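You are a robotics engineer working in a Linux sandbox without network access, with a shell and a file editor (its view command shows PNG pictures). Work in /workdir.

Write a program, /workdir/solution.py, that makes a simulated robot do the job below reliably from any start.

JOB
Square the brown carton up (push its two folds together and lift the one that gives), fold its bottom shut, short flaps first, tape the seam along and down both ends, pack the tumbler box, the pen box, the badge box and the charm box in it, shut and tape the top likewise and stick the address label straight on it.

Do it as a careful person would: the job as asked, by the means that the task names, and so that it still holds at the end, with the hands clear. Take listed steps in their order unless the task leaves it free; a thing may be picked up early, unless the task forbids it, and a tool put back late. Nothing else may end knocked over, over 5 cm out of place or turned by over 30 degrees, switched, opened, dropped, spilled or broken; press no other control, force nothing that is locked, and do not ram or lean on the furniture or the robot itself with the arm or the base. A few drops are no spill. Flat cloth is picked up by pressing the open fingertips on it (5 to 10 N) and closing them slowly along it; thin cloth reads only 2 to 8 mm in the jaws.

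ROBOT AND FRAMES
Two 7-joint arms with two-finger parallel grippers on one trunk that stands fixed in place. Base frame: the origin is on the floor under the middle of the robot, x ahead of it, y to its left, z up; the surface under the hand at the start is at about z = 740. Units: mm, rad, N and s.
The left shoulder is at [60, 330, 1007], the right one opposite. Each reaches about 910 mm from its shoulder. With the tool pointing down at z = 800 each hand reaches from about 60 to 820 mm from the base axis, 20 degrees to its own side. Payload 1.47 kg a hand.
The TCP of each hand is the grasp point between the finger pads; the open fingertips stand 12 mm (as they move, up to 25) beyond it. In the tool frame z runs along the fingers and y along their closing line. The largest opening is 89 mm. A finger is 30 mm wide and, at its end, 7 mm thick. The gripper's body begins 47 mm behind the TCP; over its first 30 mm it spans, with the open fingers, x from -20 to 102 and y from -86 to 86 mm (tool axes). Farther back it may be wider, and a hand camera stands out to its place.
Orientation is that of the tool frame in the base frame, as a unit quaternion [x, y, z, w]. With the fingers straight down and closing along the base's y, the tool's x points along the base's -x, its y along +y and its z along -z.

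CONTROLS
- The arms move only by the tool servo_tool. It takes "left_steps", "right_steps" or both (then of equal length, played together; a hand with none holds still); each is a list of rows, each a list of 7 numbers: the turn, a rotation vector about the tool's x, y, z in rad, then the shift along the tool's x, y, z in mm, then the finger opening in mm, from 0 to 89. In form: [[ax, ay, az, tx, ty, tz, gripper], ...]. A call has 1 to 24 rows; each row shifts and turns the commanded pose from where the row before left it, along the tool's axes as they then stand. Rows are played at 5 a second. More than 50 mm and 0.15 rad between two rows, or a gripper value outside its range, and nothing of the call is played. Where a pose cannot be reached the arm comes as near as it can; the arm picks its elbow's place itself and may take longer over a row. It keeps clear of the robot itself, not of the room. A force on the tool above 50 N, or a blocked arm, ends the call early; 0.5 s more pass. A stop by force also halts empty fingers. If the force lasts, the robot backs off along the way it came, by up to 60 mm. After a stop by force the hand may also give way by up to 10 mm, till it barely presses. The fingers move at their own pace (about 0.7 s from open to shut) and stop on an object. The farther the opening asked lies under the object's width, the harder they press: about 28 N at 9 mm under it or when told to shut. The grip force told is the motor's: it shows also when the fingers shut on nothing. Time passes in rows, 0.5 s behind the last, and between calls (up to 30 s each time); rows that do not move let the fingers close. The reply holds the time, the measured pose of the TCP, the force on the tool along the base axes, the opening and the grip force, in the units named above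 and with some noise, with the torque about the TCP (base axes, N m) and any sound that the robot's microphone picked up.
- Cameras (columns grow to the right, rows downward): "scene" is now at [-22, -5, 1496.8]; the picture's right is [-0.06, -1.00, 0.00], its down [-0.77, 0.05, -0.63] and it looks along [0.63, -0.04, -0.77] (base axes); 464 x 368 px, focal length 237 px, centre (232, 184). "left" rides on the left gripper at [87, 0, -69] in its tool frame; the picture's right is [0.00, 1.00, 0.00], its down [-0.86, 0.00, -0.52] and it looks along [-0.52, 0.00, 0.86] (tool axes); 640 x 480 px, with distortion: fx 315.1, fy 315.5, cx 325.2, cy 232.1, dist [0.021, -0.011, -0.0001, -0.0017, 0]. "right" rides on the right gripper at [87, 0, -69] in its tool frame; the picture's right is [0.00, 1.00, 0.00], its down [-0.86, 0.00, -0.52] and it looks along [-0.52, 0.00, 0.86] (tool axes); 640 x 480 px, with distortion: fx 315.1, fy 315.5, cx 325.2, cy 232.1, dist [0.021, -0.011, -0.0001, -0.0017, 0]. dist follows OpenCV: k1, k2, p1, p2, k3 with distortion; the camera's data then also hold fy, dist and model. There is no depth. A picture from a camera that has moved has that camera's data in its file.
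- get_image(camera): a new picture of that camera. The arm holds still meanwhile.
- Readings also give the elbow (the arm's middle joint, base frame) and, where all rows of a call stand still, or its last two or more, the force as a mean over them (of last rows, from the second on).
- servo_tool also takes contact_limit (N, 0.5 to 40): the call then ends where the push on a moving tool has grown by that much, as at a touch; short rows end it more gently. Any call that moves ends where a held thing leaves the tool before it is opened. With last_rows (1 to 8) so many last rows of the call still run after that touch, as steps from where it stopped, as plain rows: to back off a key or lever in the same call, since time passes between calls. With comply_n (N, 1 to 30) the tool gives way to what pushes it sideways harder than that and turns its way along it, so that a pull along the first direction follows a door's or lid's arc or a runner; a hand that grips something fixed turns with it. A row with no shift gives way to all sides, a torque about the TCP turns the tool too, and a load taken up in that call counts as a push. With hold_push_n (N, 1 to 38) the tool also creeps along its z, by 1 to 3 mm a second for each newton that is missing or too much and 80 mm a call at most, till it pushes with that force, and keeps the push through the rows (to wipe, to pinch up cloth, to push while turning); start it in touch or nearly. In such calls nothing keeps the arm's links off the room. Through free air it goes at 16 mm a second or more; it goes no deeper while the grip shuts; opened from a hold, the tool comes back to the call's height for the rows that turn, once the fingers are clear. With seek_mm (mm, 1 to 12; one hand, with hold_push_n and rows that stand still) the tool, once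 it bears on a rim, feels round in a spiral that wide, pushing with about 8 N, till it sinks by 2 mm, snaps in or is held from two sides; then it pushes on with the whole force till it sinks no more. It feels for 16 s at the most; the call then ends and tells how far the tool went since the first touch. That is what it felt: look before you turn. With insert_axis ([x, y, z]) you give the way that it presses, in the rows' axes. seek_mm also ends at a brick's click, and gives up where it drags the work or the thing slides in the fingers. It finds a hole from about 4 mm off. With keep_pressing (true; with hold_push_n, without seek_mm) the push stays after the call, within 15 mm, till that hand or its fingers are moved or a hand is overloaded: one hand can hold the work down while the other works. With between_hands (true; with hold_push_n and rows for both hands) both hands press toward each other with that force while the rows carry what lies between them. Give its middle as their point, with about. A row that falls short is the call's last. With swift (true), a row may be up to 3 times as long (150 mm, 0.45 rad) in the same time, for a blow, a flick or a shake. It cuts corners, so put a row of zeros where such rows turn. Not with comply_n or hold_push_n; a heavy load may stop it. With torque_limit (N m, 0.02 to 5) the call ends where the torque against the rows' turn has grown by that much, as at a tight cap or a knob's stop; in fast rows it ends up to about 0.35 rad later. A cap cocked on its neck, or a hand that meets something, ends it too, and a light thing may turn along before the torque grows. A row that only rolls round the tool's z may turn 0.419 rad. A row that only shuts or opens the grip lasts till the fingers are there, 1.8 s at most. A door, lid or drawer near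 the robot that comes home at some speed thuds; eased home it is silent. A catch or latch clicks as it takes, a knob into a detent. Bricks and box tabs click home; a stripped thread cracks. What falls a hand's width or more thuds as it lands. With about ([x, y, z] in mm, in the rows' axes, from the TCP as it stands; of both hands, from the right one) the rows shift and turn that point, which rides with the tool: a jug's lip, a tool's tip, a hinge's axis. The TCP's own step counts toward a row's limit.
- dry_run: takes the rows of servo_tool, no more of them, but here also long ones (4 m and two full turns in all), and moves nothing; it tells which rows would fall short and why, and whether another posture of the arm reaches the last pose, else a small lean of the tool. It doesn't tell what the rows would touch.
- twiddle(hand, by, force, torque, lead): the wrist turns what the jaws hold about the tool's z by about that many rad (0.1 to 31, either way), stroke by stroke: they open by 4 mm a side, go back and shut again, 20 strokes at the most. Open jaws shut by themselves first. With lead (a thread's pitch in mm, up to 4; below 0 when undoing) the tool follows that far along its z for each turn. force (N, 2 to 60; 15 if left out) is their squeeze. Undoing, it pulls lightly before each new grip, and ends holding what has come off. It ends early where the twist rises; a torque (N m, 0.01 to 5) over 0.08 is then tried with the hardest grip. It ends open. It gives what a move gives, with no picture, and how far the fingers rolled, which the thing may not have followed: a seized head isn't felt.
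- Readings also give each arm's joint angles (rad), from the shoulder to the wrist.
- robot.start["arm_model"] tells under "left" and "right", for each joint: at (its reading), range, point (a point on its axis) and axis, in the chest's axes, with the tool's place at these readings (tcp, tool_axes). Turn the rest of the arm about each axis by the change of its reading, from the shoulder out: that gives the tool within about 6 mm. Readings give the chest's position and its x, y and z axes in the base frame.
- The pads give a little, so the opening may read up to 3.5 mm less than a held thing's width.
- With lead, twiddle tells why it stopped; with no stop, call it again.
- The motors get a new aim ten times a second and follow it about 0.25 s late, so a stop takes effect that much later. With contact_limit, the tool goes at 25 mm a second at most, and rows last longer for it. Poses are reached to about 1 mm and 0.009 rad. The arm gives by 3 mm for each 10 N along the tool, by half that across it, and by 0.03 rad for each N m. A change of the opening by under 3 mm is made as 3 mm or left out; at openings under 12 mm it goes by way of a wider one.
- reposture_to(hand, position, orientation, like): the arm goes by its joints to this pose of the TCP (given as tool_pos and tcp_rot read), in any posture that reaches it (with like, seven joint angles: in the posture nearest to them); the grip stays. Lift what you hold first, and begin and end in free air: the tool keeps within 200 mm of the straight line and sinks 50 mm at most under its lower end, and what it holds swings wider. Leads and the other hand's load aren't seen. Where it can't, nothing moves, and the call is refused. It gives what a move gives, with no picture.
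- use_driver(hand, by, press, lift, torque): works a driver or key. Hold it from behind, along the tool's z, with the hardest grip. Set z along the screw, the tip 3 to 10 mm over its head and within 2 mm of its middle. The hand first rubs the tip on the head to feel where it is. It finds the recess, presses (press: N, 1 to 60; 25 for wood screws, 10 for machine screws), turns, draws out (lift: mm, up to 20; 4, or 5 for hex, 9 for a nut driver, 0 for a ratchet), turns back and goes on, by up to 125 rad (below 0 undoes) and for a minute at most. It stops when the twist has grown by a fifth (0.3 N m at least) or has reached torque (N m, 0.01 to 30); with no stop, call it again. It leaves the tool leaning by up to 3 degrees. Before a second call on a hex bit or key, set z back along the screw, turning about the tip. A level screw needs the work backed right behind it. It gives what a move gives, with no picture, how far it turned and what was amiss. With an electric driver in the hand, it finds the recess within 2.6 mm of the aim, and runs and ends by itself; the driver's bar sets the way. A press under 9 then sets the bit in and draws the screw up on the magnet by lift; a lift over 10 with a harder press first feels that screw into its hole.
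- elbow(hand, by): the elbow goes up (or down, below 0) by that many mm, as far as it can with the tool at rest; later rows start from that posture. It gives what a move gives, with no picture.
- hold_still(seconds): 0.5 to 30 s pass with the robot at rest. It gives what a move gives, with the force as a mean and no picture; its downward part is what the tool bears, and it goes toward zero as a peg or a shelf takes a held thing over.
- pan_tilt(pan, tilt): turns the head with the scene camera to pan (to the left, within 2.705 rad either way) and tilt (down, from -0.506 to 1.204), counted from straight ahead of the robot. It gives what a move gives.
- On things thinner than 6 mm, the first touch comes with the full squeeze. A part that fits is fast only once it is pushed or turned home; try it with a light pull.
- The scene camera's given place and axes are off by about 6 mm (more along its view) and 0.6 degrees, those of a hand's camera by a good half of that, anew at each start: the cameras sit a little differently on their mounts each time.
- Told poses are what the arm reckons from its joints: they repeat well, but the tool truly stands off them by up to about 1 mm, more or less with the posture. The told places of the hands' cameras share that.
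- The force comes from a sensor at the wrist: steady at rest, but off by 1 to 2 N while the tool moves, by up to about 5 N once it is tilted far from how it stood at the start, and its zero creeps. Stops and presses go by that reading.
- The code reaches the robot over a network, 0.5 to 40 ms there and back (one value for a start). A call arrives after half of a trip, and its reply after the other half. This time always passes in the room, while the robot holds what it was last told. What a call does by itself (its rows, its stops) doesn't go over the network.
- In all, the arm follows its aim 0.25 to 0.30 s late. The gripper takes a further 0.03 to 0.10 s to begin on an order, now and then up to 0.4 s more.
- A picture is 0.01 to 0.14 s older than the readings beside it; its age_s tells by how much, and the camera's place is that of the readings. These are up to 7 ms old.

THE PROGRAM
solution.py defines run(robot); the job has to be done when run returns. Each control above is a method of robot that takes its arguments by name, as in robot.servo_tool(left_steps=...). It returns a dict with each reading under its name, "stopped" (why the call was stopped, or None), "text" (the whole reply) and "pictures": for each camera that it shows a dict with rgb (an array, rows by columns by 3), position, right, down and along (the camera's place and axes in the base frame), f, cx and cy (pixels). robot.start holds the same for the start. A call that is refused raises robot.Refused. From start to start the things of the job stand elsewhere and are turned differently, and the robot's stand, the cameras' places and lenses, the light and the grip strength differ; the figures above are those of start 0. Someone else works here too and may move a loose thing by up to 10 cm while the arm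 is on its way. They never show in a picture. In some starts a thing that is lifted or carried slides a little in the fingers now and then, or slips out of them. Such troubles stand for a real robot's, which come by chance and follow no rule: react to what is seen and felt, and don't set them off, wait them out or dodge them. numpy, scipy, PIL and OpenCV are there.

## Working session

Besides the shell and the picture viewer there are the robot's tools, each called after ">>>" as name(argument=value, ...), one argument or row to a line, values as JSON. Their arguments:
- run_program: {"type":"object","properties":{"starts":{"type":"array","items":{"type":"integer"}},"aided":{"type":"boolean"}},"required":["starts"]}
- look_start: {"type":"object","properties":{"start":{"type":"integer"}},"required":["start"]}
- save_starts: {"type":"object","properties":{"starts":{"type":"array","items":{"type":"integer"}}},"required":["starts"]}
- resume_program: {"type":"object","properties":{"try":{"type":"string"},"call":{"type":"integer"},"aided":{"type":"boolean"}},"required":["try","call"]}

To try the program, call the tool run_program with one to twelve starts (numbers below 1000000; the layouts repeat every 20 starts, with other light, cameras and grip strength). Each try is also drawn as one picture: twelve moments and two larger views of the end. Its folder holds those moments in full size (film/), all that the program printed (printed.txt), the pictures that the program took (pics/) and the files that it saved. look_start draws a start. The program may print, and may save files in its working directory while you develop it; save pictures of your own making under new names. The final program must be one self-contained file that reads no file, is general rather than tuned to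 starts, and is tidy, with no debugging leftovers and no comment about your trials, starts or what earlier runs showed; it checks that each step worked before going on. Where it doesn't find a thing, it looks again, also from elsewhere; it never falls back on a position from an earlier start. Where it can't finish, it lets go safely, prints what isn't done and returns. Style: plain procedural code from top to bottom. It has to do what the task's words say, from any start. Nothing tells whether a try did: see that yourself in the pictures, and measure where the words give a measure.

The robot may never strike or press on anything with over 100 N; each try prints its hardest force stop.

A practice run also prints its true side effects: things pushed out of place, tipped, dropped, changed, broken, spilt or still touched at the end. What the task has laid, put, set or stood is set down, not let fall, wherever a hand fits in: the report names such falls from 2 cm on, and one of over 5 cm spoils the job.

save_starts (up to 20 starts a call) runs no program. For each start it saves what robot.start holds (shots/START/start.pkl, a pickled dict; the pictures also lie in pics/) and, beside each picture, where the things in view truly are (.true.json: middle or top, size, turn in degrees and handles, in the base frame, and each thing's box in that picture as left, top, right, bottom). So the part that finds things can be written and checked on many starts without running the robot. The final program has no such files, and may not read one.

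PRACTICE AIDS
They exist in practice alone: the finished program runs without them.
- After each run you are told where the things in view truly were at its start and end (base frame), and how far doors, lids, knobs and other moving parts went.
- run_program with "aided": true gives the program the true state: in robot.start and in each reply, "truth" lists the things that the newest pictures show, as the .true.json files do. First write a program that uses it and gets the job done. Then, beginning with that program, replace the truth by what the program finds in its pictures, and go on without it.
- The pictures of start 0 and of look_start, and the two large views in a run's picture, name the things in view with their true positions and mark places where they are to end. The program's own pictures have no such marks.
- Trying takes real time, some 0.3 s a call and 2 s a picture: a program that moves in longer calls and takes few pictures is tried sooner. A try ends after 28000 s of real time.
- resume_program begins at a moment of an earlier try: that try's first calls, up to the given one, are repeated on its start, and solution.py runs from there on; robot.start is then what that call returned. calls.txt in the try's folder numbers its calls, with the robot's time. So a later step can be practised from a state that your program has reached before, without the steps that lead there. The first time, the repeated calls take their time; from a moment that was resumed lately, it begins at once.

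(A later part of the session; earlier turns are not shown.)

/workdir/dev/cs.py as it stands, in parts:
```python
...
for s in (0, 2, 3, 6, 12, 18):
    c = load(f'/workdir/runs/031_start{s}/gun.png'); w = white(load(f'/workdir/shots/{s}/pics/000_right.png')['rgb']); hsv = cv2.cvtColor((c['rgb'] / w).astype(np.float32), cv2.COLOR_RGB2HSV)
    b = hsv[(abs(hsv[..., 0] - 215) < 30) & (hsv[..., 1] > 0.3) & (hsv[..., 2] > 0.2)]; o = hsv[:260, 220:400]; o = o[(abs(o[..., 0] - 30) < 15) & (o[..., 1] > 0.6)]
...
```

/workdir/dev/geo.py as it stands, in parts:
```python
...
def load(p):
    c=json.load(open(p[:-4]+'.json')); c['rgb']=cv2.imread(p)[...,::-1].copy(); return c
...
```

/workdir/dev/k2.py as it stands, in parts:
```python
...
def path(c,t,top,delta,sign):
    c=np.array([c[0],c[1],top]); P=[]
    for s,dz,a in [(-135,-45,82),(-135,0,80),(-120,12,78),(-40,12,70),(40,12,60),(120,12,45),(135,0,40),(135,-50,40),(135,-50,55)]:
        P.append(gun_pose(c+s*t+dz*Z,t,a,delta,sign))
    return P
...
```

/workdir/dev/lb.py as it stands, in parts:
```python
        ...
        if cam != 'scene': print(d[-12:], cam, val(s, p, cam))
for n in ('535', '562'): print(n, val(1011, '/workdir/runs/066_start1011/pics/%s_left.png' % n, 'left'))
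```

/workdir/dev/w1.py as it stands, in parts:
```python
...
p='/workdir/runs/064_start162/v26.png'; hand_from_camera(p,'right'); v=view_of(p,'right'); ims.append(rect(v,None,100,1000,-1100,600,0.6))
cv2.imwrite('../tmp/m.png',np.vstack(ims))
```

```bash
cd /workdir; cat src/p1_motion.py
```

```text
"""Makes up the order carton, packs it, tapes it and labels it.

Units are mm, N, s and degrees (joints in rad). A pose is (place of the TCP, tool axes, finger opening).
A step that cannot be finished raises RuntimeError with the reason.
"""
import itertools
import re

import cv2
import numpy as np
from scipy.spatial.transform import Rotation

X, Y, Z = np.eye(3)
HANDS = ('left', 'right')
SIDE = {'left': 1, 'right': -1}
TABLE = 740
EASY_POSTURE = np.array([0.6, -0.3, -0.4, 2.0, -0.2, 1.3, 0.0])
PARTS = {'gun': [((-88, -16), (135, 24, 48)), ((35, 10), (100, 100, 60)), ((110, -35), (100, 50, 60))],
         'label block': [((0, 0), (58, 96, 90)), ((0, 0), (117, 78, 92)), ((0, 0), (76, 116, 12))]}

state = {}      # the robot, its last readings and what each hand was last told
things = {}     # name -> upright block on the table: place 'at', heading 'turn' and 'size'


# ---------------------------------------------------------------- geometry

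def sin(angle):
    return np.sin(np.radians(angle))


def cos(angle):
    return np.cos(np.radians(angle))


def unit(vector):
    return np.asarray(vector, float) / np.linalg.norm(vector)


def heading(angle):
    return np.array([cos(angle), sin(angle), 0.0])


def bearing(vector):
    return np.degrees(np.arctan2(vector[1], vector[0]))


def wrap(angle, period=360):
    return (angle + period / 2) % period - period / 2


def spin(axis, angle):
    return Rotation.from_rotvec(unit(axis) * np.radians(angle)).as_matrix()


def frame(along, camera_side):
    """Tool axes with the fingers along one direction and the camera toward another."""
    z = unit(along)
    x = unit(camera_side - z * (camera_side @ z))
    return np.column_stack([x, np.cross(z, x), z])


def point(place, height):
    return np.array([place[0], place[1], height], float)


def block(place, turn, size):
    return {'at': point(place, TABLE), 'turn': turn, 'size': np.array(size, float)}


def finger_length(opening):
    """How far the fingertips stand beyond the TCP."""
    return np.interp(opening, [0, 30, 45, 60, 75, 89], [25, 24.3, 23, 21, 17.5, 12])


def tips_at(place, axes, opening):
    return place - finger_length(opening) * axes[:, 2], axes, opening


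def tips_on(place, normal, axes, opening):
    """The pose in which the fingertips, their middle over a place, just touch a face with that normal."""
    stand_off = 15 * abs(normal @ axes[:, 0]) + (7 + opening / 2) * abs(normal @ axes[:, 1])
    return tips_at(place + stand_off * normal, axes, opening)


def shifted(pose, by):
    return (pose[0] + by, *pose[1:])


def opened(pose, opening):
    return pose[0], pose[1], opening


def between(start, goal, count):
    turn = Rotation.from_matrix(start[1].T @ goal[1]).as_rotvec()
    return [(start[0] + (goal[0] - start[0]) * k / count,
             start[1] @ Rotation.from_rotvec(turn * k / count).as_matrix(), goal[2]) for k in range(1, count + 1)]


def apart(one, other):
    """Distance and angle between two poses."""
    return np.linalg.norm(one[0] - other[0]), np.degrees(Rotation.from_matrix(one[1].T @ other[1]).magnitude())


def rows_needed(start, goal, step, twist):
    distance, angle = apart(start, goal)
    return int(max(distance / step, angle / twist)) + 1


def filled_in(path):
    poses = [path[0]]
    for start, goal in zip(path, path[1:]):
        poses += between(start, goal, rows_needed(start, goal, 40, 8))
    return poses


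# ---------------------------------------------------------------- room to move

def hand_points(opening, load=()):
    """Points on the skin of the hand and of what it carries, in tool axes."""
    tip, half = finger_length(opening), opening / 2
    parts = [((-15, 15), (half, half + 8), (tip - 22, tip)), ((-15, 15), (half, half + 16), (tip - 42, tip - 22)),
             ((-15, 15), (0, half + 42), (-47, -33)), ((-30, 30), (0, 52), (-150, -47)),
             ((30, 105), (0, 16), (-95, -62)), ((-58, -30), (0, 25), (-115, -80)), ((-40, 40), (0, 40), (-285, -150))]
    points = []
    for part in parts:
        ticks = [np.linspace(low, high, int((high - low) / 28) + 2) for low, high in part]
        points.append(np.stack(np.meshgrid(*ticks), -1).reshape(-1, 3))
    points = np.vstack(points)
    return np.vstack([points, points * [1, -1, 1], np.reshape(load, (-1, 3))])


def gaps(points, blocks):
    """The distance of each point from the nearest block, below 0 inside."""
    nearest = np.full(points.shape[:-1], 999.0)
    for thing in blocks:
        along, offset = heading(thing['turn']), points - thing['at']
        outside = np.stack([abs(offset @ along) - thing['size'][0] / 2,
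                            abs(offset @ np.cross(Z, along)) - thing['size'][1] / 2, offset[..., 2] - thing['size'][2]])
        nearest = np.minimum(nearest, np.linalg.norm(np.maximum(outside, 0), axis=0) + np.minimum(outside.max(0), 0))
    return nearest


def parts_of(name, thing):
    return [block(thing['at'] + spin(Z, thing['turn']) @ point(middle, 0), thing['turn'], size)
            for middle, size in PARTS.get(name, [((0, 0), thing['size'])])]


def others(*names):
    return state['fixtures'] + [part for name, thing in things.items() if name not in names for part in parts_of(name, thing)]


def swept(poses, load=()):
    return np.vstack([place + hand_points(opening, load) @ axes.T for place, axes, opening in poses])


def points_of(thing):
    """Points all through a block."""
    ticks = [np.linspace(-side / 2, side / 2, int(side / 25) + 2) for side in thing['size']]
    local = np.stack(np.meshgrid(*ticks), -1).reshape(-1, 3) + thing['size'][2] / 2 * Z
    return thing['at'] + local @ spin(Z, thing['turn']).T


def clearance(poses, blocks, load=()):
    return gaps(swept(poses, load), blocks).min()


# ---------------------------------------------------------------- the arms' joints

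def arm_chain(hand, postures):
    """Tool place, tool axes, joint places and joint axes for each row of joint angles."""
    model = state['model'][hand]
    axes, origin = np.tile(np.eye(3), (len(postures), 1, 1)), np.tile(state['chest'], (len(postures), 1))
    places, directions = [], []
    for axis, place, angle in zip(model['axis'], model['point'], (postures - model['at']).T[:, :, None, None]):
        places.append(axes @ place + origin)
        directions.append(axes @ axis)
        skew = np.cross(np.eye(3), unit(axis))
        axes = axes @ (np.eye(3) + np.sin(angle) * skew + (1 - np.cos(angle)) * (skew @ skew))
        origin = places[-1] - axes @ place
    return axes @ model['tcp'] + origin, axes @ model['tool_axes'].T, np.stack(places, 1), np.stack(directions, 1)


def solve_arm(hand, pose, postures, rounds):
    """Draws each posture to the pose by the least change; gives the postures, their misses and joint places."""
    limits = state['model'][hand]['range']
    for _ in range(rounds):
        place, axes, joints, directions = arm_chain(hand, postures)
        error = np.c_[(pose[0] - place) / 300, np.cross(axes, pose[1], axisa=1, axisb=0).sum(1) / 2]
        jacobian = np.concatenate([np.cross(directions, place[:, None] - joints) / 300, directions], 2)
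        normal = jacobian.transpose(0, 2, 1) @ jacobian + 1e-3 * np.eye(6)
        change = (jacobian @ np.linalg.solve(normal, error[..., None]))[..., 0]
        change *= np.minimum(1, 0.4 / (1e-9 + abs(change).max(1)))[:, None]
        postures = np.clip(postures + change, *limits.T)
    place, axes, joints, _ = arm_chain(hand, postures)
    return postures, np.linalg.norm(pose[0] - place, axis=1) + 100 * np.linalg.norm(axes - pose[1], axis=(1, 2)), joints


def ease(hand, postures, path):
    """How well the arm follows a path from each posture: about its least margin to a joint limit, in rad."""
    low, high = state['model'][hand]['range'].T.copy()
    low[5] = -1.4       # a wrist bent back farther brings the hand close to the forearm
    score = np.full(len(postures), 0.5)
    for pose in filled_in(path):
        after, miss, joints = solve_arm(hand, pose, postures, 3)
        forearm = np.linspace(joints[:, 3], joints[:, 5], 5)
        score = np.min([score, np.minimum(after - low, high - after).min(1) - np.maximum(0, miss - 2) / 10,
                        0.9 - abs(after - postures).max(1), (joints[:, 3, 2] - 880) / 300, (joints[:, 5, 2] - TABLE - 60) / 100,
                        (gaps(forearm, others()).min(0) - 50) / 100], axis=0)
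        postures = after
    return score


def postures_for(hand, path, count=120):
    """Postures at the start of a path, each with its ease."""
    seeds = np.random.default_rng(0).uniform(-1, 1, (count, 7)) * [1.2, 0.8, 1.2, 0.6, 2.8, 1.5, 2.8]
    postures, miss, _ = solve_arm(hand, path[0], EASY_POSTURE + seeds, 30)
    postures = postures[miss < 2]
    return postures, ease(hand, postures, path) if len(postures) else np.zeros(0)


def reachable(hand, path, margin=0.15):
    if any(stretch(hand, pose) > 730 for pose in path):
        return False
    return max(postures_for(hand, path, 60)[1], default=0) > margin


def shoulder(hand):
    return state['chest'] + state['model'][hand]['point'][0]


def stretch(hand, pose):
    """The distance of the wrist from the shoulder."""
    return np.linalg.norm(pose[0] - 247 * pose[1][:, 2] - shoulder(hand))


# ---------------------------------------------------------------- readings and moves

def note(reply):
    state['readings'].update(reply)
    state['sounds'] += re.findall(r'\b(rip|snap)\b', reply['text'])       # of tape coming off its roll, and parting
    return reply


def reading(hand, name):
    return np.array(state['readings'][hand + '_' + name], float)


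def measured(hand):
    return reading(hand, 'tool_pos'), Rotation.from_quat(reading(hand, 'tcp_rot')).as_matrix(), state['aim'][hand][2]


def aim(hand):
    return state['aim'][hand]


def force(hand):
    return reading(hand, 'contact_force')


def wait(seconds):
    note(state['robot'].hold_still(seconds=seconds))


def begin(robot):
    state.update(robot=robot, readings=dict(robot.start), chest=np.array(robot.start['chest position'], float),
                 aim={hand: (None, None, 89) for hand in HANDS}, load={hand: () for hand in HANDS}, fixtures=[], touches=[],
                 sounds=[], slide=0, camera_error={hand: np.zeros(3) for hand in HANDS},
                 tints={camera: [] for camera in (*HANDS, 'scene')})
    things.clear()
    state['model'] = {hand: {key: np.array(value, float) for key, value in robot.start['arm_model'][hand].items()}
                      for hand in HANDS}
    state['aim'] = {hand: measured(hand) for hand in HANDS}


def rows_of(poses):
    return [np.r_[Rotation.from_matrix(a[1].T @ b[1]).as_rotvec(), a[1].T @ (b[0] - a[0]), b[2]].tolist()
            for a, b in zip(poses, poses[1:])]


def move(paths, step=40, twist=7.5, resumes=4, **limits):
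    """Takes one hand or both through their lists of poses. Gives why it was stopped, or None.

    The robot also stops where open fingertips lose touch with a thing; then the move goes on.
    Any stop eases both hands, so one that was holding the work down is made to press again.
    """
    poses = {hand: [aim(hand)] for hand in paths}
    for goals in zip(*paths.values()):
        count = max(rows_needed(poses[hand][-1], goal, step, twist) for hand, goal in zip(paths, goals))
        for hand, goal in zip(paths, goals):
            poses[hand] += between(poses[hand][-1], goal, count)
    for first in range(0, min(map(len, poses.values())) - 1, 24):
        rows = {}
        for hand in paths:
            part = poses[hand][first:first + 25]
            rows[hand + '_steps'] = rows_of(part)
            state['aim'][hand] = part[-1]
        reply = note(state['robot'].servo_tool(**rows, **limits))
        if reply['stopped']:
            pressing = {hand: [aim(hand)] for hand in HANDS if hand not in paths and apart(aim(hand), measured(hand))[0] > 3}
            state['aim'] = {hand: measured(hand) for hand in HANDS}
            if pressing and resumes:
                move(pressing, 5, twist, resumes - 1)
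            lost = re.search(r'row (\d+) \((\w+) hand\): the held thing left', reply['stopped'])
            if lost and resumes and not len(state['load'][lost[2]]):
                return move({hand: poses[hand][first + int(lost[1]):] for hand in paths}, step, twist, resumes - 1, **limits)
            return reply['stopped']
        for hand in paths:
            distance, angle = apart(aim(hand), measured(hand))
            if max(distance, 2 * angle) > 10 + 3 * np.linalg.norm(force(hand)):
                state['aim'][hand] = measured(hand)
                if 'the other arm' in reply['text']:
                    part_elbows()
                return 'the %s arm fell short' % hand
    return None


def go(hand, *path, **options):
    return move({hand: path}, **options)


def insist(stopped):
    if stopped:
        raise RuntimeError('a move was stopped: ' + stopped)


def both(pose_of, *stages, **options):
    """Moves both hands through the same stages; pose_of(hand, *stage) is a hand's pose at a stage."""
    return move({hand: [pose_of(hand, *stage) for stage in stages] for hand in HANDS}, **options)


def bear_down(hand, pose, newtons):
    """Presses down at a pose with that force; gives how far above the pose the hand stays."""
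    depth = 0
    for _ in range(7):
        go(hand, shifted(pose, -depth * Z), step=8)
        missing = newtons - force(hand)[2]
        if abs(missing) < 2:
            break
        depth += np.clip(0.6 * missing, -7, 7)
    return measured(hand)[0][2] - pose[0][2]


def back_off(hand, *path):
    """A move away from a touch, slow at first."""
    stopped = go(hand, path[0], step=15)
    return go(hand, *path) if stopped or path[1:] else None


def set_jaws(hand, opening):
    if go(hand, opened(aim(hand), opening)):
        go(hand, opened(aim(hand), opening))


def raised(hand, pose, height):
    """The pose lifted to a height, and drawn toward the shoulder as far as the arm's length demands."""
    pose = shifted(pose, max(0, height - pose[0][2]) * Z)
    for _ in range(40):
        if stretch(hand, pose) > 670:
            pose = shifted(pose, 10 * unit(point(shoulder(hand) - pose[0] + 247 * pose[1][:, 2], 0)))
    return pose


def way_over(hand, start, goal):
    """The lowest way from one pose to another that keeps the hand and its load off everything."""
    load = state['load'][hand]
    room = min(25, clearance([start, goal], others(), load) - 2)
    way = [start, goal]
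    for height in range(880, 1240, 50):
        if clearance(filled_in(way), others(), load) >= room:
            break
        way = [start, raised(hand, start, height), opened(raised(hand, goal, height), goal[2]), goal]
    return way


def swing_room(hand, *postures):
    """The hand's least clearance while the joints turn evenly from one posture to the next."""
    postures = [reading(hand, 'joint angles'), *postures]
    places, axes, _, _ = arm_chain(hand, np.vstack([np.linspace(a, b, 16) for a, b in zip(postures, postures[1:])]))
    return clearance([(place, axis, 89) for place, axis in zip(places, axes)], others(), state['load'][hand])


def swing(hand, posture, halvings=2):
    """Turns the joints evenly to a posture, in halves where the robot refuses the whole swing."""
    place, axes, _, _ = arm_chain(hand, posture[None])
    try:
        note(state['robot'].reposture_to(hand=hand, position=place[0].tolist(), like=posture.tolist(),
                                         orientation=Rotation.from_matrix(axes[0]).as_quat().tolist()))
    except state['robot'].Refused:
        halfway = (reading(hand, 'joint angles') + posture) / 2
        return halvings > 0 and swing(hand, halfway, halvings - 1) and swing(hand, posture, halvings - 1)
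    state['aim'][hand] = measured(hand)
    return True


def posture_like(hand, pose, posture):
    return solve_arm(hand, pose, posture[None], 30)[0][0]


def swing_like(hand, pose, posture):
    """Turns the arm by its joints to a pose or above it, in about the given posture, if there is room for that."""
    goals = [posture_like(hand, shifted(pose, height * Z), posture) for height in (0, 100, 200)]
    upright = (reading(hand, 'joint angles') + goals[0]) / 2
    upright[[1, 3]] = 0, 2.4        # the upper arm straight up and the forearm level
    ways = [[goal] for goal in goals] + [[upright, goal] for goal in goals]
    return any(swing_room(hand, *way) > 25 and all(swing(hand, stage) for stage in way) for way in ways)


def swing_to(hand, path, tried):
    """Turns the arm by its joints to the start of a path, into a posture not yet tried that can follow the rest."""
    room = min(35, swing_room(hand, reading(hand, 'joint angles')) - 3)
    postures, scores = postures_for(hand, path)
    costs = (0.03 * abs(postures - reading(hand, 'joint angles')).sum(1) + 0.05 * abs(postures - EASY_POSTURE)[:, :4].sum(1)
             - scores)
    refused = []
    for posture in [postures[index] for index in np.argsort(costs) if scores[index] > 0.05]:
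        if any(abs(posture - other).max() < 0.5 for other in tried + refused) or swing_room(hand, posture) < room:
            continue
        if swing(hand, posture):
            tried.append(posture)
            return True
        refused.append(posture)
        if len(refused) > 3:
            break
    return False


def change_posture(hand, path, tried):
    """High above the table, swings the arm into a posture from which it can follow the path, and goes to its start."""
    reach_of_load = np.linalg.norm(np.reshape(state['load'][hand], (-1, 3)), axis=1).max(initial=0)
    height = TABLE + 100 + max(170, things['carton']['size'][2] if 'carton' in things else 0, reach_of_load)
    if aim(hand)[0][2] < height - 30:
        go(hand, raised(hand, aim(hand), height))
    home = (np.array([380, 400 * SIDE[hand], height]), *path[0][1:])
    places = [home, path[0]] if reach_of_load else [path[0], home]
    for toward in (0, 90, -90):
        for entry in [raised(hand, pose, height + more) for more in (0, 150) for pose in places]:
            way = way_over(hand, entry, path[0])
            if swing_to(hand, way + path[1:], tried):
                return go(hand, *way)
        swing_to(hand, [(home[0] + 130 * Z, frame(X - Z, heading(toward)), 89)], [])
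    return go(hand, *way_over(hand, aim(hand), path[0]))


def can_follow(hand, path):
    """Whether the arm as it stands gets along a path, both by its model and by the robot's dry run."""
    poses = [aim(hand), *path]
    return (ease(hand, reading(hand, 'joint angles')[None], poses)[0] > 0.03
            and 'fall short' not in state['robot'].dry_run(**{hand + '_steps': rows_of(poses)[:24]})['text'])


def travel(hand, *path):
    """Brings the hand through free air to the first pose of a path, in a posture that can follow the rest.

    Gives why it was stopped, or None.
    """
    path, stopped, tried = list(path), 'short', []
    way = way_over(hand, aim(hand), path[0])
    if ease(hand, reading(hand, 'joint angles')[None], way + path[1:])[0] > 0.12:
        stopped = go(hand, *way[1:])
    for _ in range(4):
        arrived = not stopped and (len(path) == 1 or can_follow(hand, path[1:]))
        blocked = stopped and 'short' not in stopped
        if arrived or blocked:
            break
        stopped = change_posture(hand, path, tried)
    return stopped


def set_elbow(hand, height):
    note(state['robot'].elbow(hand=hand, by=float(np.clip(height - reading(hand, 'elbow')[2], -300, 300))))


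def part_elbows():
    """Raises an elbow that has swung in toward the other arm."""
    for hand in HANDS:
        if SIDE[hand] * reading(hand, 'elbow')[1] < 230:
            set_elbow(hand, 1320)


def park(hand):
    """Takes the hand to its own side, out of the other's way and out of the head camera's view."""
    place = np.array([330, 520 * SIDE[hand] - 60, 1020.0])
    travel(hand, (place, frame(-Z + 0.4 * X, heading(-60 * SIDE[hand])), aim(hand)[2]))


def take_posture(hand, pose, posture):
    """Brings the hand high above a pose, with the arm in about the given posture."""
    go(hand, raised(hand, aim(hand), 1020))
    if not swing_like(hand, raised(hand, pose, 1020), posture):
        park(hand)
        swing_like(hand, raised(hand, pose, 1020), posture)
```

```bash
cd /workdir; cat > dev/tails.py <<'E'
import glob,cv2,numpy as np,os,json,sys
# tails.py run first last : the last tail pictures (right,left) of the bottom and of the top tape
run,a,b=sys.argv[1],int(sys.argv[2]),int(sys.argv[3])
rows=[]
for s in range(a,b+1):
    fs=sorted(glob.glob(f'runs/{run}_start{s}/pics/*.png'),key=lambda f:int(os.path.basename(f).split('_')[0]))
    sel={}
    for f,g in zip(fs,fs[1:]):
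        if f.endswith('right.png') and g.endswith('left.png'):
            j,k=json.load(open(f[:-3]+'json')),json.load(open(g[:-3]+'json'))
            if abs(j['along'][2]+0.707)<0.12 and abs(k['along'][2]+0.707)<0.12 and j['along'][1]>0.3 and k['along'][1]<-0.2:
                sel['bottom' if j['position'][2]>1030 else 'top']=(f,g)
    ims=[]
    for key in ('bottom','top'):
        for f in sel.get(key,(None,None)):
            im=cv2.resize(cv2.imread(f)[40:400,80:560],(200,150),interpolation=cv2.INTER_AREA) if f else np.zeros((150,200,3),np.uint8)
            cv2.putText(im,f'{s} {key}',(4,14),0,0.45,(0,255,255),1); ims.append(im)
    rows.append(np.hstack(ims))
if len(rows)%2: rows.append(np.zeros_like(rows[0]))
cv2.imwrite('tmp/m.png',np.vstack([np.hstack(rows[i:i+2]) for i in range(0,len(rows),2)]))
E
python3 dev/tails.py 071 1013 1023
```

```text
(no output)
```

View /workdir/tmp/m.png

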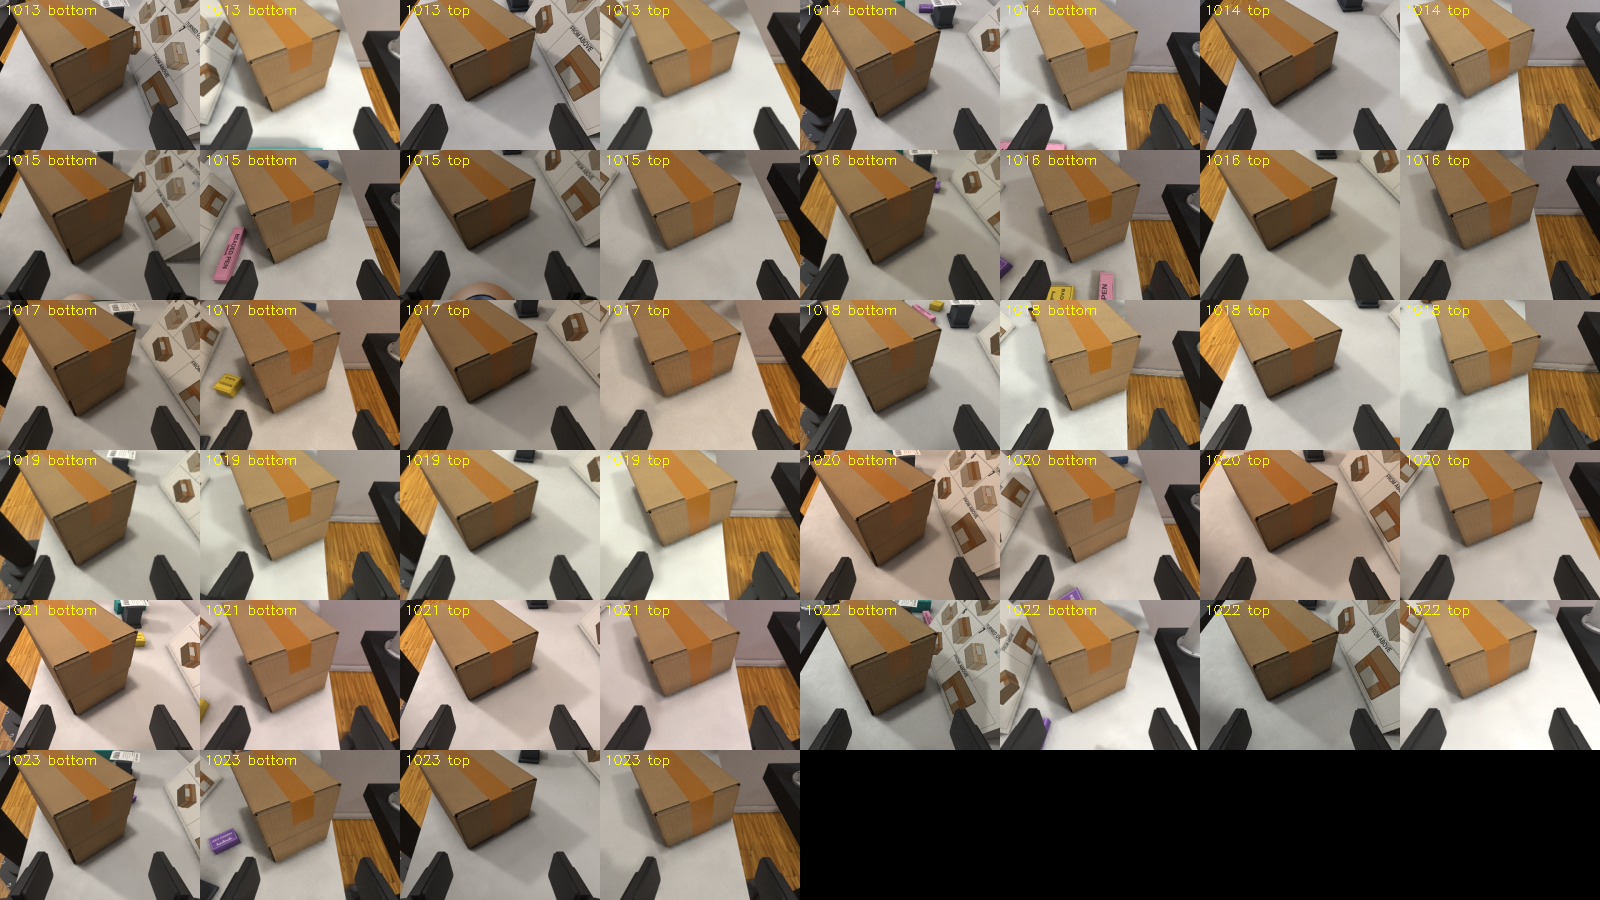

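```bash
cd /workdir; cat runs/071_start1024/printed.txt; awk '$2>290 && $2<470' runs/071_start1024/calls.txt | cut -c1-220; ls runs/071_start1024/film; for s in 1016 1019 1023; do cat runs/071_start$s/printed.txt; done; cat src/d0_debug.py; cat src/rs.sh
```

```text
A stroke of tape was broken off: a move was stopped: stopped in row 3 (right hand): the force on the tool changed by as much as was asked; the commanded pose now lies on the row's line, as far along as the tool got.
The tape gun is not back in its place: the gun was not found.
Stopped: the gun was not found. Not done: taping the bottom, turning the carton over, packing the boxes, folding the top, taping the top, sticking the label on.
124 292.0 s servo_tool
125 292.8 s servo_tool
126 295.1 s reposture_to
127 295.9 s servo_tool
128 296.0 s dry_run
129 296.8 s elbow
130 301.4 s servo_tool
131 302.4 s servo_tool
132 303.1 s servo_tool
133 303.9 s servo_tool
134 304.6 s servo_tool
135 307.9 s servo_tool
136 307.9 s get_image
137 313.0 s reposture_to
138 314.7 s servo_tool
139 314.8 s dry_run
140 314.8 s get_image
141 316.3 s servo_tool
142 319.3 s servo_tool
143 320.4 s servo_tool
144 322.4 s servo_tool
145 325.3 s servo_tool
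146 329.1 s reposture_to
147 331.5 s servo_tool
148 333.2 s elbow
149 334.2 s hold_still
150 336.8 s servo_tool
151 341.1 s servo_tool
152 342.4 s servo_tool
153 343.2 s servo_tool
154 345.4 s servo_tool
155 349.3 s servo_tool
156 352.6 s reposture_to
157 355.8 s servo_tool
158 355.9 s dry_run
159 358.4 s servo_tool
160 359.6 s servo_tool
161 360.6 s servo_tool
162 361.9 s servo_tool
163 363.9 s servo_tool
164 364.6 s servo_tool
165 369.3 s servo_tool
166 369.3 s get_image
167 370.9 s get_image
168 374.3 s servo_tool
169 374.3 s get_image
170 376.4 s servo_tool
171 376.4 s get_image
172 379.0 s servo_tool
173 379.1 s get_image
174 381.9 s servo_tool
175 383.9 s servo_tool
176 383.9 s get_image
177 386.9 s servo_tool
178 386.9 s get_image
179 388.9 s servo_tool
180 389.0 s get_image
181 392.4 s servo_tool
182 392.4 s get_image
183 396.3 s servo_tool
184 397.9 s servo_tool
185 400.8 s reposture_to
186 403.0 s servo_tool
187 403.0 s dry_run
188 403.9 s elbow
189 408.5 s servo_tool
190 409.4 s servo_tool
191 410.2 s servo_tool
192 410.9 s servo_tool
193 411.7 s servo_tool
194 415.7 s servo_tool
195 415.8 s get_image
196 417.1 s get_image
197 419.8 s servo_tool
198 419.8 s get_image
199 422.0 s servo_tool
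200 422.0 s get_image
201 425.5 s servo_tool
202 425.5 s get_image
203 428.3 s servo_tool
204 428.3 s get_image
205 431.4 s servo_tool
206 431.4 s get_image
207 433.6 s servo_tool
208 433.6 s get_image
209 434.4 s servo_tool
210 437.0 s servo_tool
211 438.6 s servo_tool
212 441.8 s servo_tool
00_0s.png
01_21s.png
02_45s.png
03_72s.png
04_101s.png
05_143s.png
06_172s.png
07_218s.png
08_272s.png
09_341s.png
10_392s.png
11_442s.png
A stroke of tape was broken off: a move was stopped: stopped in row 5 (right hand): the held thing left the tool; the commanded pose is now the measured one.
The carton is packed, taped and labelled.
A stroke of tape was broken off: a move was stopped: stopped in row 3 (right hand): the held thing left the tool; the commanded pose is now the measured one.
The carton is packed, taped and labelled.
A stroke of tape was broken off: no tape comes off the roll.
The carton is packed, taped and labelled.


# ---------------------------------------------------------------- development only
import json, time, sys, traceback
np.set_printoptions(precision=1, suppress=True, linewidth=200)
LOG = open('log.txt', 'w')
TRUE = {}
def log(*a):
    print('%.0f' % state['readings'].get('clock', 0), *a, file=LOG, flush=True)
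def save(camera, name):
    c = state['robot'].get_image(camera=camera)['pictures'][camera]
    cv2.imwrite(name + '.png', c['rgb'][..., ::-1])
    json.dump({k: (v.tolist() if hasattr(v, 'tolist') else v) for k, v in c.items() if k != 'rgb'}, open(name + '.json', 'w'))
_move, _change_posture, _spot, _picture = move, change_posture, spot, picture
def caller():
    f = sys._getframe(2); names = []
    while f and len(names) < 2:
        if f.f_code.co_name not in ('go', 'move', '<lambda>', 'both', 'wrapped', '<listcomp>'): names.append(f.f_code.co_name)
        f = f.f_back
    return '<'.join(names)
def move(paths, *a, **k):
    if len(a) > 2: log('RESUMED', list(paths), str(state['readings']['stopped'])[:70], *[force(h) for h in paths])
    r = _move(paths, *a, **k)
    log(caller(), *['%s %s F%s w%.1f' % (h[0], measured(h)[0].round().astype(int), force(h), reading(h, 'width')) + (' g%.0f' % reading(h, 'finger_force') if 'gun' not in things and h == 'right' else '') for h in paths], *(['| l %s F%s T%s' % (measured('left')[0], force('left'), (reading('left', 'torque') * 10))] if 'roller at' in state and 'left' not in paths else []), state['readings'].get('text', '').partition('heard')[2].strip().split('\n')[0][:40], ('STOP ' + r[:110]) if r else '')
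    if r and 'short' in r: log('   joints', [reading(h, 'joint angles').round(2).tolist() for h in paths], [p[-1][0] for p in paths.values()], state['readings']['text'].split('head pan')[-1][20:250].strip())
    return r
def change_posture(hand, path, tried):
    q = reading(hand, 'joint angles'); r = _change_posture(hand, path, tried); log('POSTURE', hand, q, reading(hand, 'joint angles'), r or ''); return r
COUNT = [0]
def picture(camera):
    robot = state['robot']
    class Spy:
        def get_image(self, camera):
            r = robot.get_image(camera=camera); c = r['pictures'][camera]; COUNT[0] += 1; name = 'v%02d' % COUNT[0]
            cv2.imwrite(name + '.png', c['rgb'][..., ::-1])
            json.dump(dict({k: (v.tolist() if hasattr(v, 'tolist') else v) for k, v in c.items() if k != 'rgb'}, camera=camera), open(name + '.json', 'w'))
            TRUE.clear(); TRUE.update({t['name'].replace('brown carton ', ''): t for t in r.get('truth', [])})
            return r
    state['robot'] = Spy()
    try: return _picture(camera)
    finally: state['robot'] = robot
def spot(view, name):
    f = _spot(view, name); t = TRUE.get({'gun': 'blue tape gun'}.get(name, name)); s = ''
    if t and 'centre' in t: s = 'true %s %s' % (t['centre'], t['yaw'])
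    if name == 'carton' and 'left wall' in TRUE and 'right wall' in TRUE and 'brown carton' in TRUE:
        s = 'true %s %s ' % ((np.array(TRUE['left wall']['centre']) + TRUE['right wall']['centre']) / 2, TRUE['brown carton']['yaw'] + 180) + ' '.join('%s=%.0f' % (''.join(w[0] if w != 'back' else 'k' for w in n.split()), t['now']) for n, t in sorted(TRUE.items()) if 'now' in t)
    log('SPOT v%02d' % COUNT[0], name, f and '%s %.1f form %d %s' % (f['at'][:2], f['turn'], f['form'], 'clear' if f['clear'] else 'UNCLEAR'), s)
    return f
def traced(f):
    def wrapped(*a, **k):
        log('==', f.__name__, *[x for x in a if isinstance(x, (str, int, float, tuple)) and len(str(x)) < 40])
        try: r = f(*a, **k)
        except Exception as e: log('RAISED', f.__name__, repr(e)[:200], '' if isinstance(e, RuntimeError) else traceback.format_exc()); raise
        if isinstance(r, (bool, np.bool_, float)): log('   ->', f.__name__, r if isinstance(r, (bool, np.bool_)) else round(r, 1))
        if f.__name__ in KEEP: dump(f.__name__)
        return r
    return wrapped
KEEP = ('survey', 'choose_work_place', 'square_up', 'stand_carton', 'fold_flaps', 'tape_seam', 'flip_carton', 'pack_boxes', 'pack', 'stick_label')
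def dump(name):
    wait(0.5)
    d = {k: v for k, v in state.items() if k not in ('robot', 'readings', 'sounds', 'work room', 'fixtures')}
    import pickle; pickle.dump((d, things, state['fixtures']), open('at%04.0f_%s.pkl' % (state['readings']['clock'], name), 'wb'))
for n in KEEP + ('plan_drag', 'raise_fold', 'turn_carton', 'true_up_camera', 'fold_short_flaps', 'fold_long_flaps', 'bridge_flaps', 'take_gun', 'turn_gun_round', 'tip_gun_over', 'touch_right_end', 'allow_for_slide', 'centre_carton', 'run_tape', 'poise_gun', 'lay_gun_down', 'flip_gun', 'slide', 'keep_gun_at_home', 'hold_beside_seam', 'roll', 'lift_gun', 'move_aside', 'lay_flat', 'make_room_for', 'carry', 'seize', 'lower', 'bear_down', 'inside', 'tape_share', 'is_taped', 'lay_label', 'rub_label', 'push_to_near_wall', 'take_label', 'let_go'):
    globals()[n] = traced(globals()[n])

def restore(robot, data):
    import pickle, base64
    d, t, f = pickle.loads(base64.b64decode(data))
    state.update(d); state.update(robot=robot, readings=dict(robot.start), sounds=[], fixtures=f); things.update(t)
    state['work room'] = np.zeros((1, 3))
_match = match
def match(view, name, *a):
    f = _match(view, name, *a)
    if name == 'label': log('LABEL v%02d' % COUNT[0], f, TRUE.get('address label'))
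    return f
_set_elbow = set_elbow
def set_elbow(hand, height):
    e = reading(hand, 'elbow'); _set_elbow(hand, height); log('ELBOW', hand, e, reading(hand, 'elbow'), reading(hand, 'joint angles').round(2).tolist())
_swing_like = swing_like
def swing_like(hand, pose, posture):
    q = reading(hand, 'joint angles'); r = _swing_like(hand, pose, posture); log('SWING', hand, q, reading(hand, 'joint angles'), r); return r

def snap(tag, *cameras):
    for camera in cameras:
        r = state['robot'].get_image(camera=camera); cv2.imwrite('s%04.0f_%s_%s.png' % (state['readings']['clock'], tag, camera), r['pictures'][camera]['rgb'][..., ::-1])
        for t in r.get('truth', []):
            if 'label' in t['name']: log('TRUTH', tag, {k: v for k, v in t.items() if k not in ('box',)})
def snapped(f, *cameras):
    def wrapped(*a, **k):
        r = f(*a, **k); snap('label', *cameras); return r
    return wrapped
for n in ('take_label', 'lay_label'):
    globals()[n] = snapped(globals()[n], 'left', 'scene')
_can_follow = can_follow
def can_follow(hand, path):
    e = ease(hand, reading(hand, 'joint angles')[None], [aim(hand), *path])[0]
    t = state['robot'].dry_run(**{hand + '_steps': rows_of([aim(hand), *path])[:24]})['text']; ok = e > 0.03 and 'fall short' not in t
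    if not ok: log('CANNOT', hand, 'ease %.2f' % e, reading(hand, 'joint angles').round(2).tolist(), len(path), t[:220].replace('\n', ' | '))
    return ok
#!/bin/bash
# usage: rs.sh try pklprefix body.py   -> builds a solution.py that goes on from that dump; prints the call number
cd /workdir/src; pk=$(ls ../runs/$1/at$2_*.pkl | head -1)
echo "DUMP = '$(base64 -w0 $pk)'" > ../tmp/dump.py
./mk.sh p[1-8]_*.py d0_debug.py ../tmp/dump.py $3
t=$((10#$2)); grep hold_still ../runs/$1/calls.txt | awk -v t=$t '($2-t)^2<0.6'
```

View /workdir/runs/071_start1024/film.png

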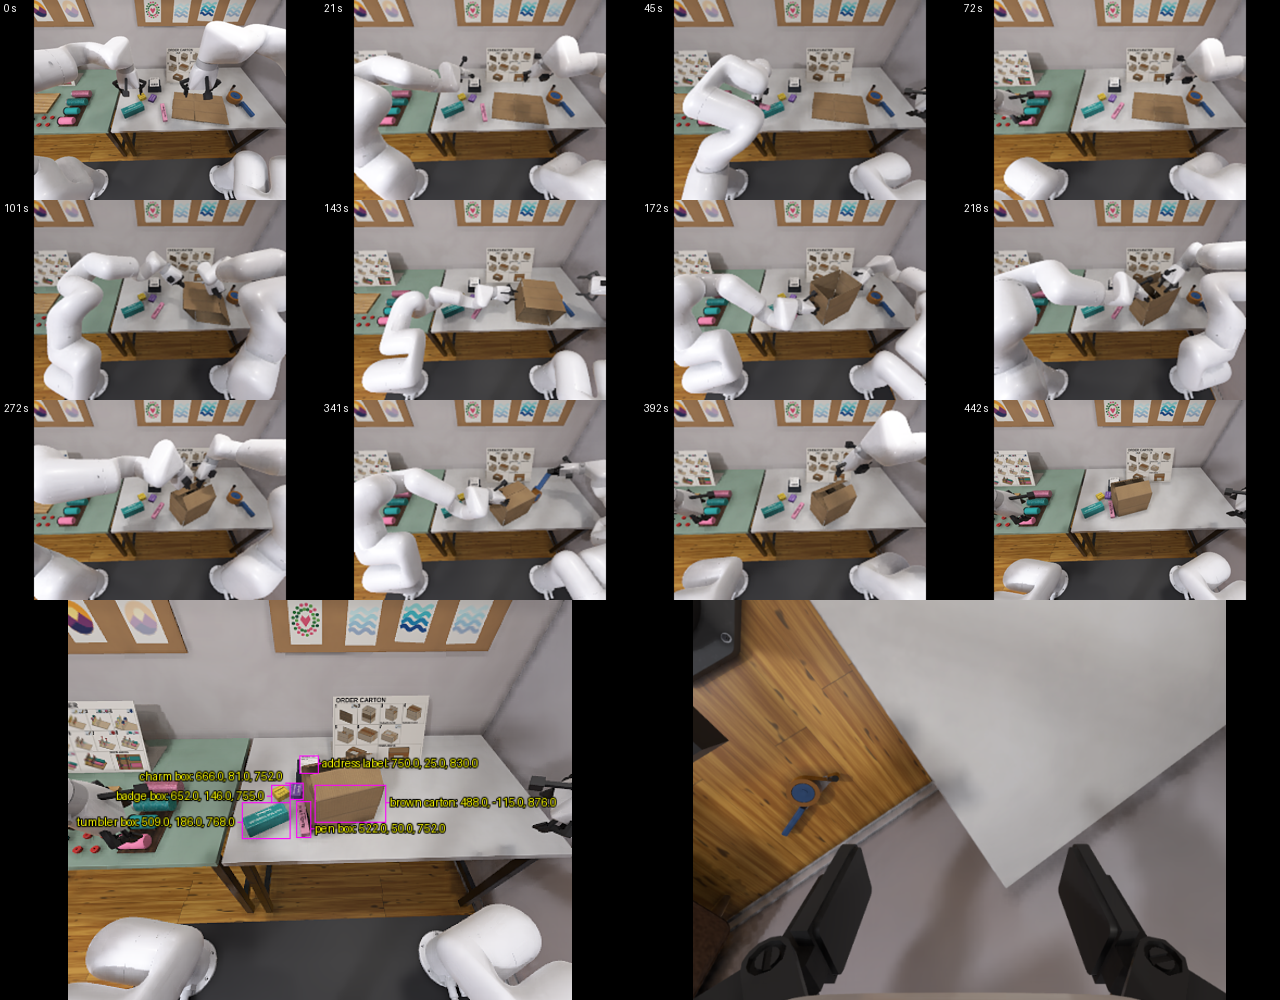

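```bash
cd /workdir; grep -n -A22 "^def lower\|^def release(" src/p4_boxes.py; grep -n -A8 "^def holds\|^def over(" src/p*.py; cat src/p3_find.py; for s in 1013 1014; do awk '/reposture_to/{n++} {print}' runs/071_start$s/calls.txt | awk '$2>500 && $2<580' | tail -22 | awk '{printf "%s %s %s; ", $1,$2,$4}'; echo; done
```

```text
163:def lower(hand, pose):
164-    """Lowers what the hand holds till it stands. Gives how far above the pose that was."""
165-    if not go(hand, shifted(pose, 12 * Z), contact_limit=5):
166-        go(hand, shifted(pose, -36 * Z), step=1.5, contact_limit=4)
167-    return measured(hand)[0][2] - pose[0][2]
168-
169-
170:def release(hand, opening):
171-    set_jaws(hand, min(89, opening))
172-    state['load'][hand] = ()
173-
174-
175-def carry(name, hand, grasp, goal, entry, slack):
176-    """Carries a box to a place, which it comes down to from the height entry.
177-
178-    If it is stopped more than slack above that place, it goes back to where it stood.
179-    """
180-    source, width = things[name], grip_on(goal, grasp)[2]
181-    place = grip_on(goal, grasp, -SQUEEZE)
182-    above = shifted(place, (entry - goal['at'][2]) * Z)
183-    if not seize(hand, name, grasp, [above]):
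184-        return
185-    if (travel(hand, above, place) or not holds(hand, width) or lower(hand, place) > slack) and holds(hand, width):
186-        back_off(hand, raised(hand, aim(hand), above[0][2]))
187-        goal, place = source, grip_on(source, grasp, -SQUEEZE)
188-        above = shifted(place, 70 * Z)
189-        insist(travel(hand, above, place))
190-        lower(hand, place)
191-    release(hand, width + 9)
192-    back_off(hand, shifted(aim(hand), max(0, above[0][2] + 40 - aim(hand)[0][2]) * Z))
src/p4_boxes.py:18:def over(pose, height=110):
src/p4_boxes.py-19-    return shifted(pose, -height * pose[1][:, 2])
src/p4_boxes.py-20-
src/p4_boxes.py-21-
src/p4_boxes.py-22-def grasps_of(box):
src/p4_boxes.py-23-    for side in (0, 180, 90, 270):
src/p4_boxes.py-24-        length, width = box['size'][:2] if side % 180 == 0 else box['size'][1::-1]
src/p4_boxes.py-25-        if width < 75:
src/p4_boxes.py-26-            for shift in (0, -30, 30, -55, 55) if length > 100 else (0,):
--
src/p4_boxes.py:159:def holds(hand, width):
src/p4_boxes.py-160-    return abs(reading(hand, 'width') + 1 - width) < 5 and reading(hand, 'finger_force') > 4
src/p4_boxes.py-161-
src/p4_boxes.py-162-
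src/p4_boxes.py-163-def lower(hand, pose):
src/p4_boxes.py-164-    """Lowers what the hand holds till it stands. Gives how far above the pose that was."""
src/p4_boxes.py-165-    if not go(hand, shifted(pose, 12 * Z), contact_limit=5):
src/p4_boxes.py-166-        go(hand, shifted(pose, -36 * Z), step=1.5, contact_limit=4)
src/p4_boxes.py-167-    return measured(hand)[0][2] - pose[0][2]


# ---------------------------------------------------------------- finding things

BOXES = {'tumbler box': (160, 56, 56), 'pen box': (155, 32, 24), 'badge box': (56, 56, 30), 'charm box': (70, 48, 24)}
FLAT = (410, 272, 13)
LENGTH, WIDTH = 247, 177
LABEL = (114, 76)


def solid(size):
    return size, [(cuboid(size), 1)]


def forms_of(name):
    """The ways in which a thing can show, each a size and a shape."""
    if name == 'carton':
        return state['carton forms']
    if name == 'gun':
        hub = np.array([np.array([33.5, 12, 57]) + 36 * heading(angle) for angle in range(0, 360, 15)])
        plate = np.array([(-42, -26, 60), (68, -27, 60), (150, 50, 60), (-42, 32, 60)])
        roll_up = [(cuboid((123, 19, 31), (-87, -13), 16), 1), (hub, 1)]
        plate_up = [(cuboid((123, 19, 31), (-87, 15), 12), 1), (hub * [1, -1, 1], 1), (plate, 0)]
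        on_edge = [(cuboid((123, 31, 22), foot=8), 1)]       # the handle alone
        return [((310, 126, 60), shape) for shape in ([roll_up, plate_up, on_edge] if 'gun home' in state else [roll_up])]
    if name == 'label block':
        return [((117, 104, 92), [(cuboid((58, 96, 89)), 1), (cuboid((76, 116, 12)), 1), (cuboid((117, 78, 0), foot=90), 0)])]
    a, b, c = BOXES[name]
    return [solid(size) for size in dict.fromkeys([(a, b, c), (a, c, b), (b, c, a)])]


def spot(view, name):
    """The best match of a thing in a picture as a block, or None."""
    sizes, shapes = zip(*forms_of(name))
    turns = range(0, 360 if name == 'gun' else 180, 45)
    places = blobs(view, name, sizes[0][2] / 2)[:{'gun': 3, 'label block': 6}.get(name, 1)]
    matches = [match(view, name, shapes, place, turns) for place in places]
    if name == 'carton' and name in things:
        matches.append(match(view, name, shapes, things[name]['at'], [things[name]['turn']]))
    matches = [found for found in matches if found['seen'] > 0.15 and on_table(found['at'])]
    if not matches:
        return None
    best = max(matches, key=lambda found: found['sum'] * found['seen'])
    return dict(block(best['at'], best['turn'], sizes[best['shape']]), form=best['shape'],
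                clear=best['whole'] and best['seen'] > 0.7)


def viewpoint(target, distance, side, tilt):
    """The pose from which the hand's camera sees a target, a little above its picture's middle."""
    axes = frame(heading(side) * sin(tilt + 24) - Z * cos(tilt + 24), heading(side))
    return target - distance * (heading(side) * sin(tilt) - Z * cos(tilt)) - axes @ CAMERA_AT, axes, 89


def look(hand, target, distance, tilt=0, aside=0):
    """A picture from as near to that tilt as the arm and the things around allow."""
    side = bearing(target - shoulder(hand)) + aside
    tilts = [*range(tilt, 60, 5), *range(tilt - 5, -30, -5)]
    poses = [viewpoint(target, distance + more, side, other) for more in (0, 80) for other in tilts]
    for pose in poses:
        if 300 < stretch(hand, pose) < 680 and clearance([pose], others()) > 30:
            make_way(hand, pose)
            travel(hand, pose)
            break
    return picture(hand)


def make_way(hand, *poses):
    """Parks the other hand if it is near these poses and not at work."""
    other = HANDS[hand == 'left']
    forearm = np.linspace(aim(other)[0], reading(other, 'elbow'), 6)
    near = min(np.linalg.norm(forearm - pose[0], axis=1).min() for pose in poses) < 400
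    if near and np.linalg.norm(force(other)) < 5:
        park(other)


def nearer_hand(place):
    return 'left' if place[1] > -60 else 'right'


def search_places():
    near, left = state['table']
    return [np.array([near + x, left - y, TABLE]) for y in (230, 600, 970) for x in (400, 150)]


def find(name):
    """Looks where a thing was last, then where the head camera shows it, then all over the table."""
    height = forms_of(name)[0][0][2]
    distance, tilt = {'carton': (400 if height < 50 else 310, 0), 'label block': (280, 25)}.get(name, (330, 0))
    for target in ([things[name]['at']] if name in things else []) + [None] + search_places():
        if target is None:
            found = spot(picture('scene'), name)
            if not found:
                continue
            target = found['at']
        for aside in (0, 0, 50, -50):
            view = look(nearer_hand(target), point(target, TABLE + height), distance, tilt, aside)
            found = spot(view, name)
            if not found:
                break
            if found['clear']:
                things[name] = found
                if np.linalg.norm(found['at'] - target) < 60:
                    return view
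            target = found['at']
    raise RuntimeError('the %s was not found' % name)


def find_flat_carton():
    """Its heading points to the fold that lies 170 mm from the slot in the upper layer."""
    state['carton forms'] = [solid(FLAT)]
    view = find('carton')
    carton = things['carton']
    along, across = heading(carton['turn']), heading(carton['turn'] + 90)
    lines = np.array([[carton['at'] + 12 * Z + a * along + b * across for b in np.r_[-128:-58:4, 58:128:4]]
                      for a in np.r_[-47:-22, 23:48]])
    light = sample(view, view['value'], lines).mean(1).reshape(2, -1)
    darkness = 1 - light.min(1) / np.median(light, axis=1)
    carton['turn'] = 90 + wrap(carton['turn'] + 180 * (darkness[0] > darkness[1]) - 90)


def true_up_camera():
    """Two looks at the carton from opposite sides tell how far the right camera sits off its given place."""
    carton, places = things['carton'], []
    for aside in (90, -90):
        found = spot(look('right', carton['at'] + carton['size'][2] * Z, 300, 0, aside), 'carton')
        places += [found['at']] if found and found['clear'] else []
    if len(places) == 2 and np.linalg.norm(places[1] - places[0]) < 25:
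        state['camera_error']['right'] += measured('right')[1].T @ (places[1] - places[0]) / 2
        carton['at'] = np.mean(places, axis=0)


def look_at_boxes():
    near, left = state['table']
    return look('left', np.array([near + 290, left - 280, TABLE]), 430)


def review_boxes():
    """Whether a box on the table shows elsewhere than where it was last seen; such a one is found anew."""
    view = look_at_boxes()
    seen = {name: spot(view, name) for name in BOXES if name in things}
    moved = {name: found for name, found in seen.items()
             if found and found['clear'] and np.linalg.norm(found['at'] - things[name]['at']) > 15}
    things.update(moved)
    for name in moved:
        find(name)
    return bool(moved)


def survey():
    """Finds the table and all that stands on it."""
    for hand in HANDS:
        park(hand)
    view = picture('scene')
    near, left = state['table'] = find_table(view)
    state['fixtures'] = [block((near + 660 + step / 2, left - 620), 0, (400 - step, 460, 45 + 1.4 * step))
                         for step in range(0, 170, 32)]       # the poster that leans at the back
    state['fixtures'].append(block((500, left - 1365), 0, (2000, 200, 1000)))        # the wall on the right
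    state['carton forms'] = [solid(FLAT)]
    for name in ('carton', 'gun', 'label block', *BOXES):
        found = spot(view, name)
        if found:
            things[name] = found
    find('gun')
    state['gun home'] = things['gun']
    find_flat_carton()
    find('label block')
    view = look_at_boxes()
    for name in BOXES:
        found = spot(view, name)
        if found and found['clear'] and found['form'] == 0:
            things[name] = found
        else:
            find(name)
249 531.6 servo_tool; 250 532.8 servo_tool; 251 534.3 servo_tool; 252 535.2 servo_tool; 253 537.6 servo_tool; 254 540.8 servo_tool; 255 545.5 reposture_to; 256 547.4 servo_tool; 257 547.4 dry_run; 258 549.2 servo_tool; 259 551.9 servo_tool; 260 554.5 servo_tool; 261 556.0 servo_tool; 262 557.2 servo_tool; 263 558.2 servo_tool; 264 560.2 servo_tool; 265 562.1 servo_tool; 266 567.1 servo_tool; 267 567.1 get_image; 268 573.6 servo_tool; 269 577.2 servo_tool; 270 577.3 get_image; 
247 541.4 servo_tool; 248 541.5 dry_run; 249 541.5 get_image; 250 543.4 servo_tool; 251 546.1 servo_tool; 252 547.0 servo_tool; 253 548.1 servo_tool; 254 550.0 servo_tool; 255 553.1 servo_tool; 256 553.1 dry_run; 257 555.9 servo_tool; 258 558.7 servo_tool; 259 559.8 servo_tool; 260 562.7 servo_tool; 261 566.6 servo_tool; 262 571.0 servo_tool; 263 571.0 get_image; 264 573.8 servo_tool; 265 573.8 dry_run; 266 573.8 get_image; 267 576.4 servo_tool; 268 579.0 servo_tool; 
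```

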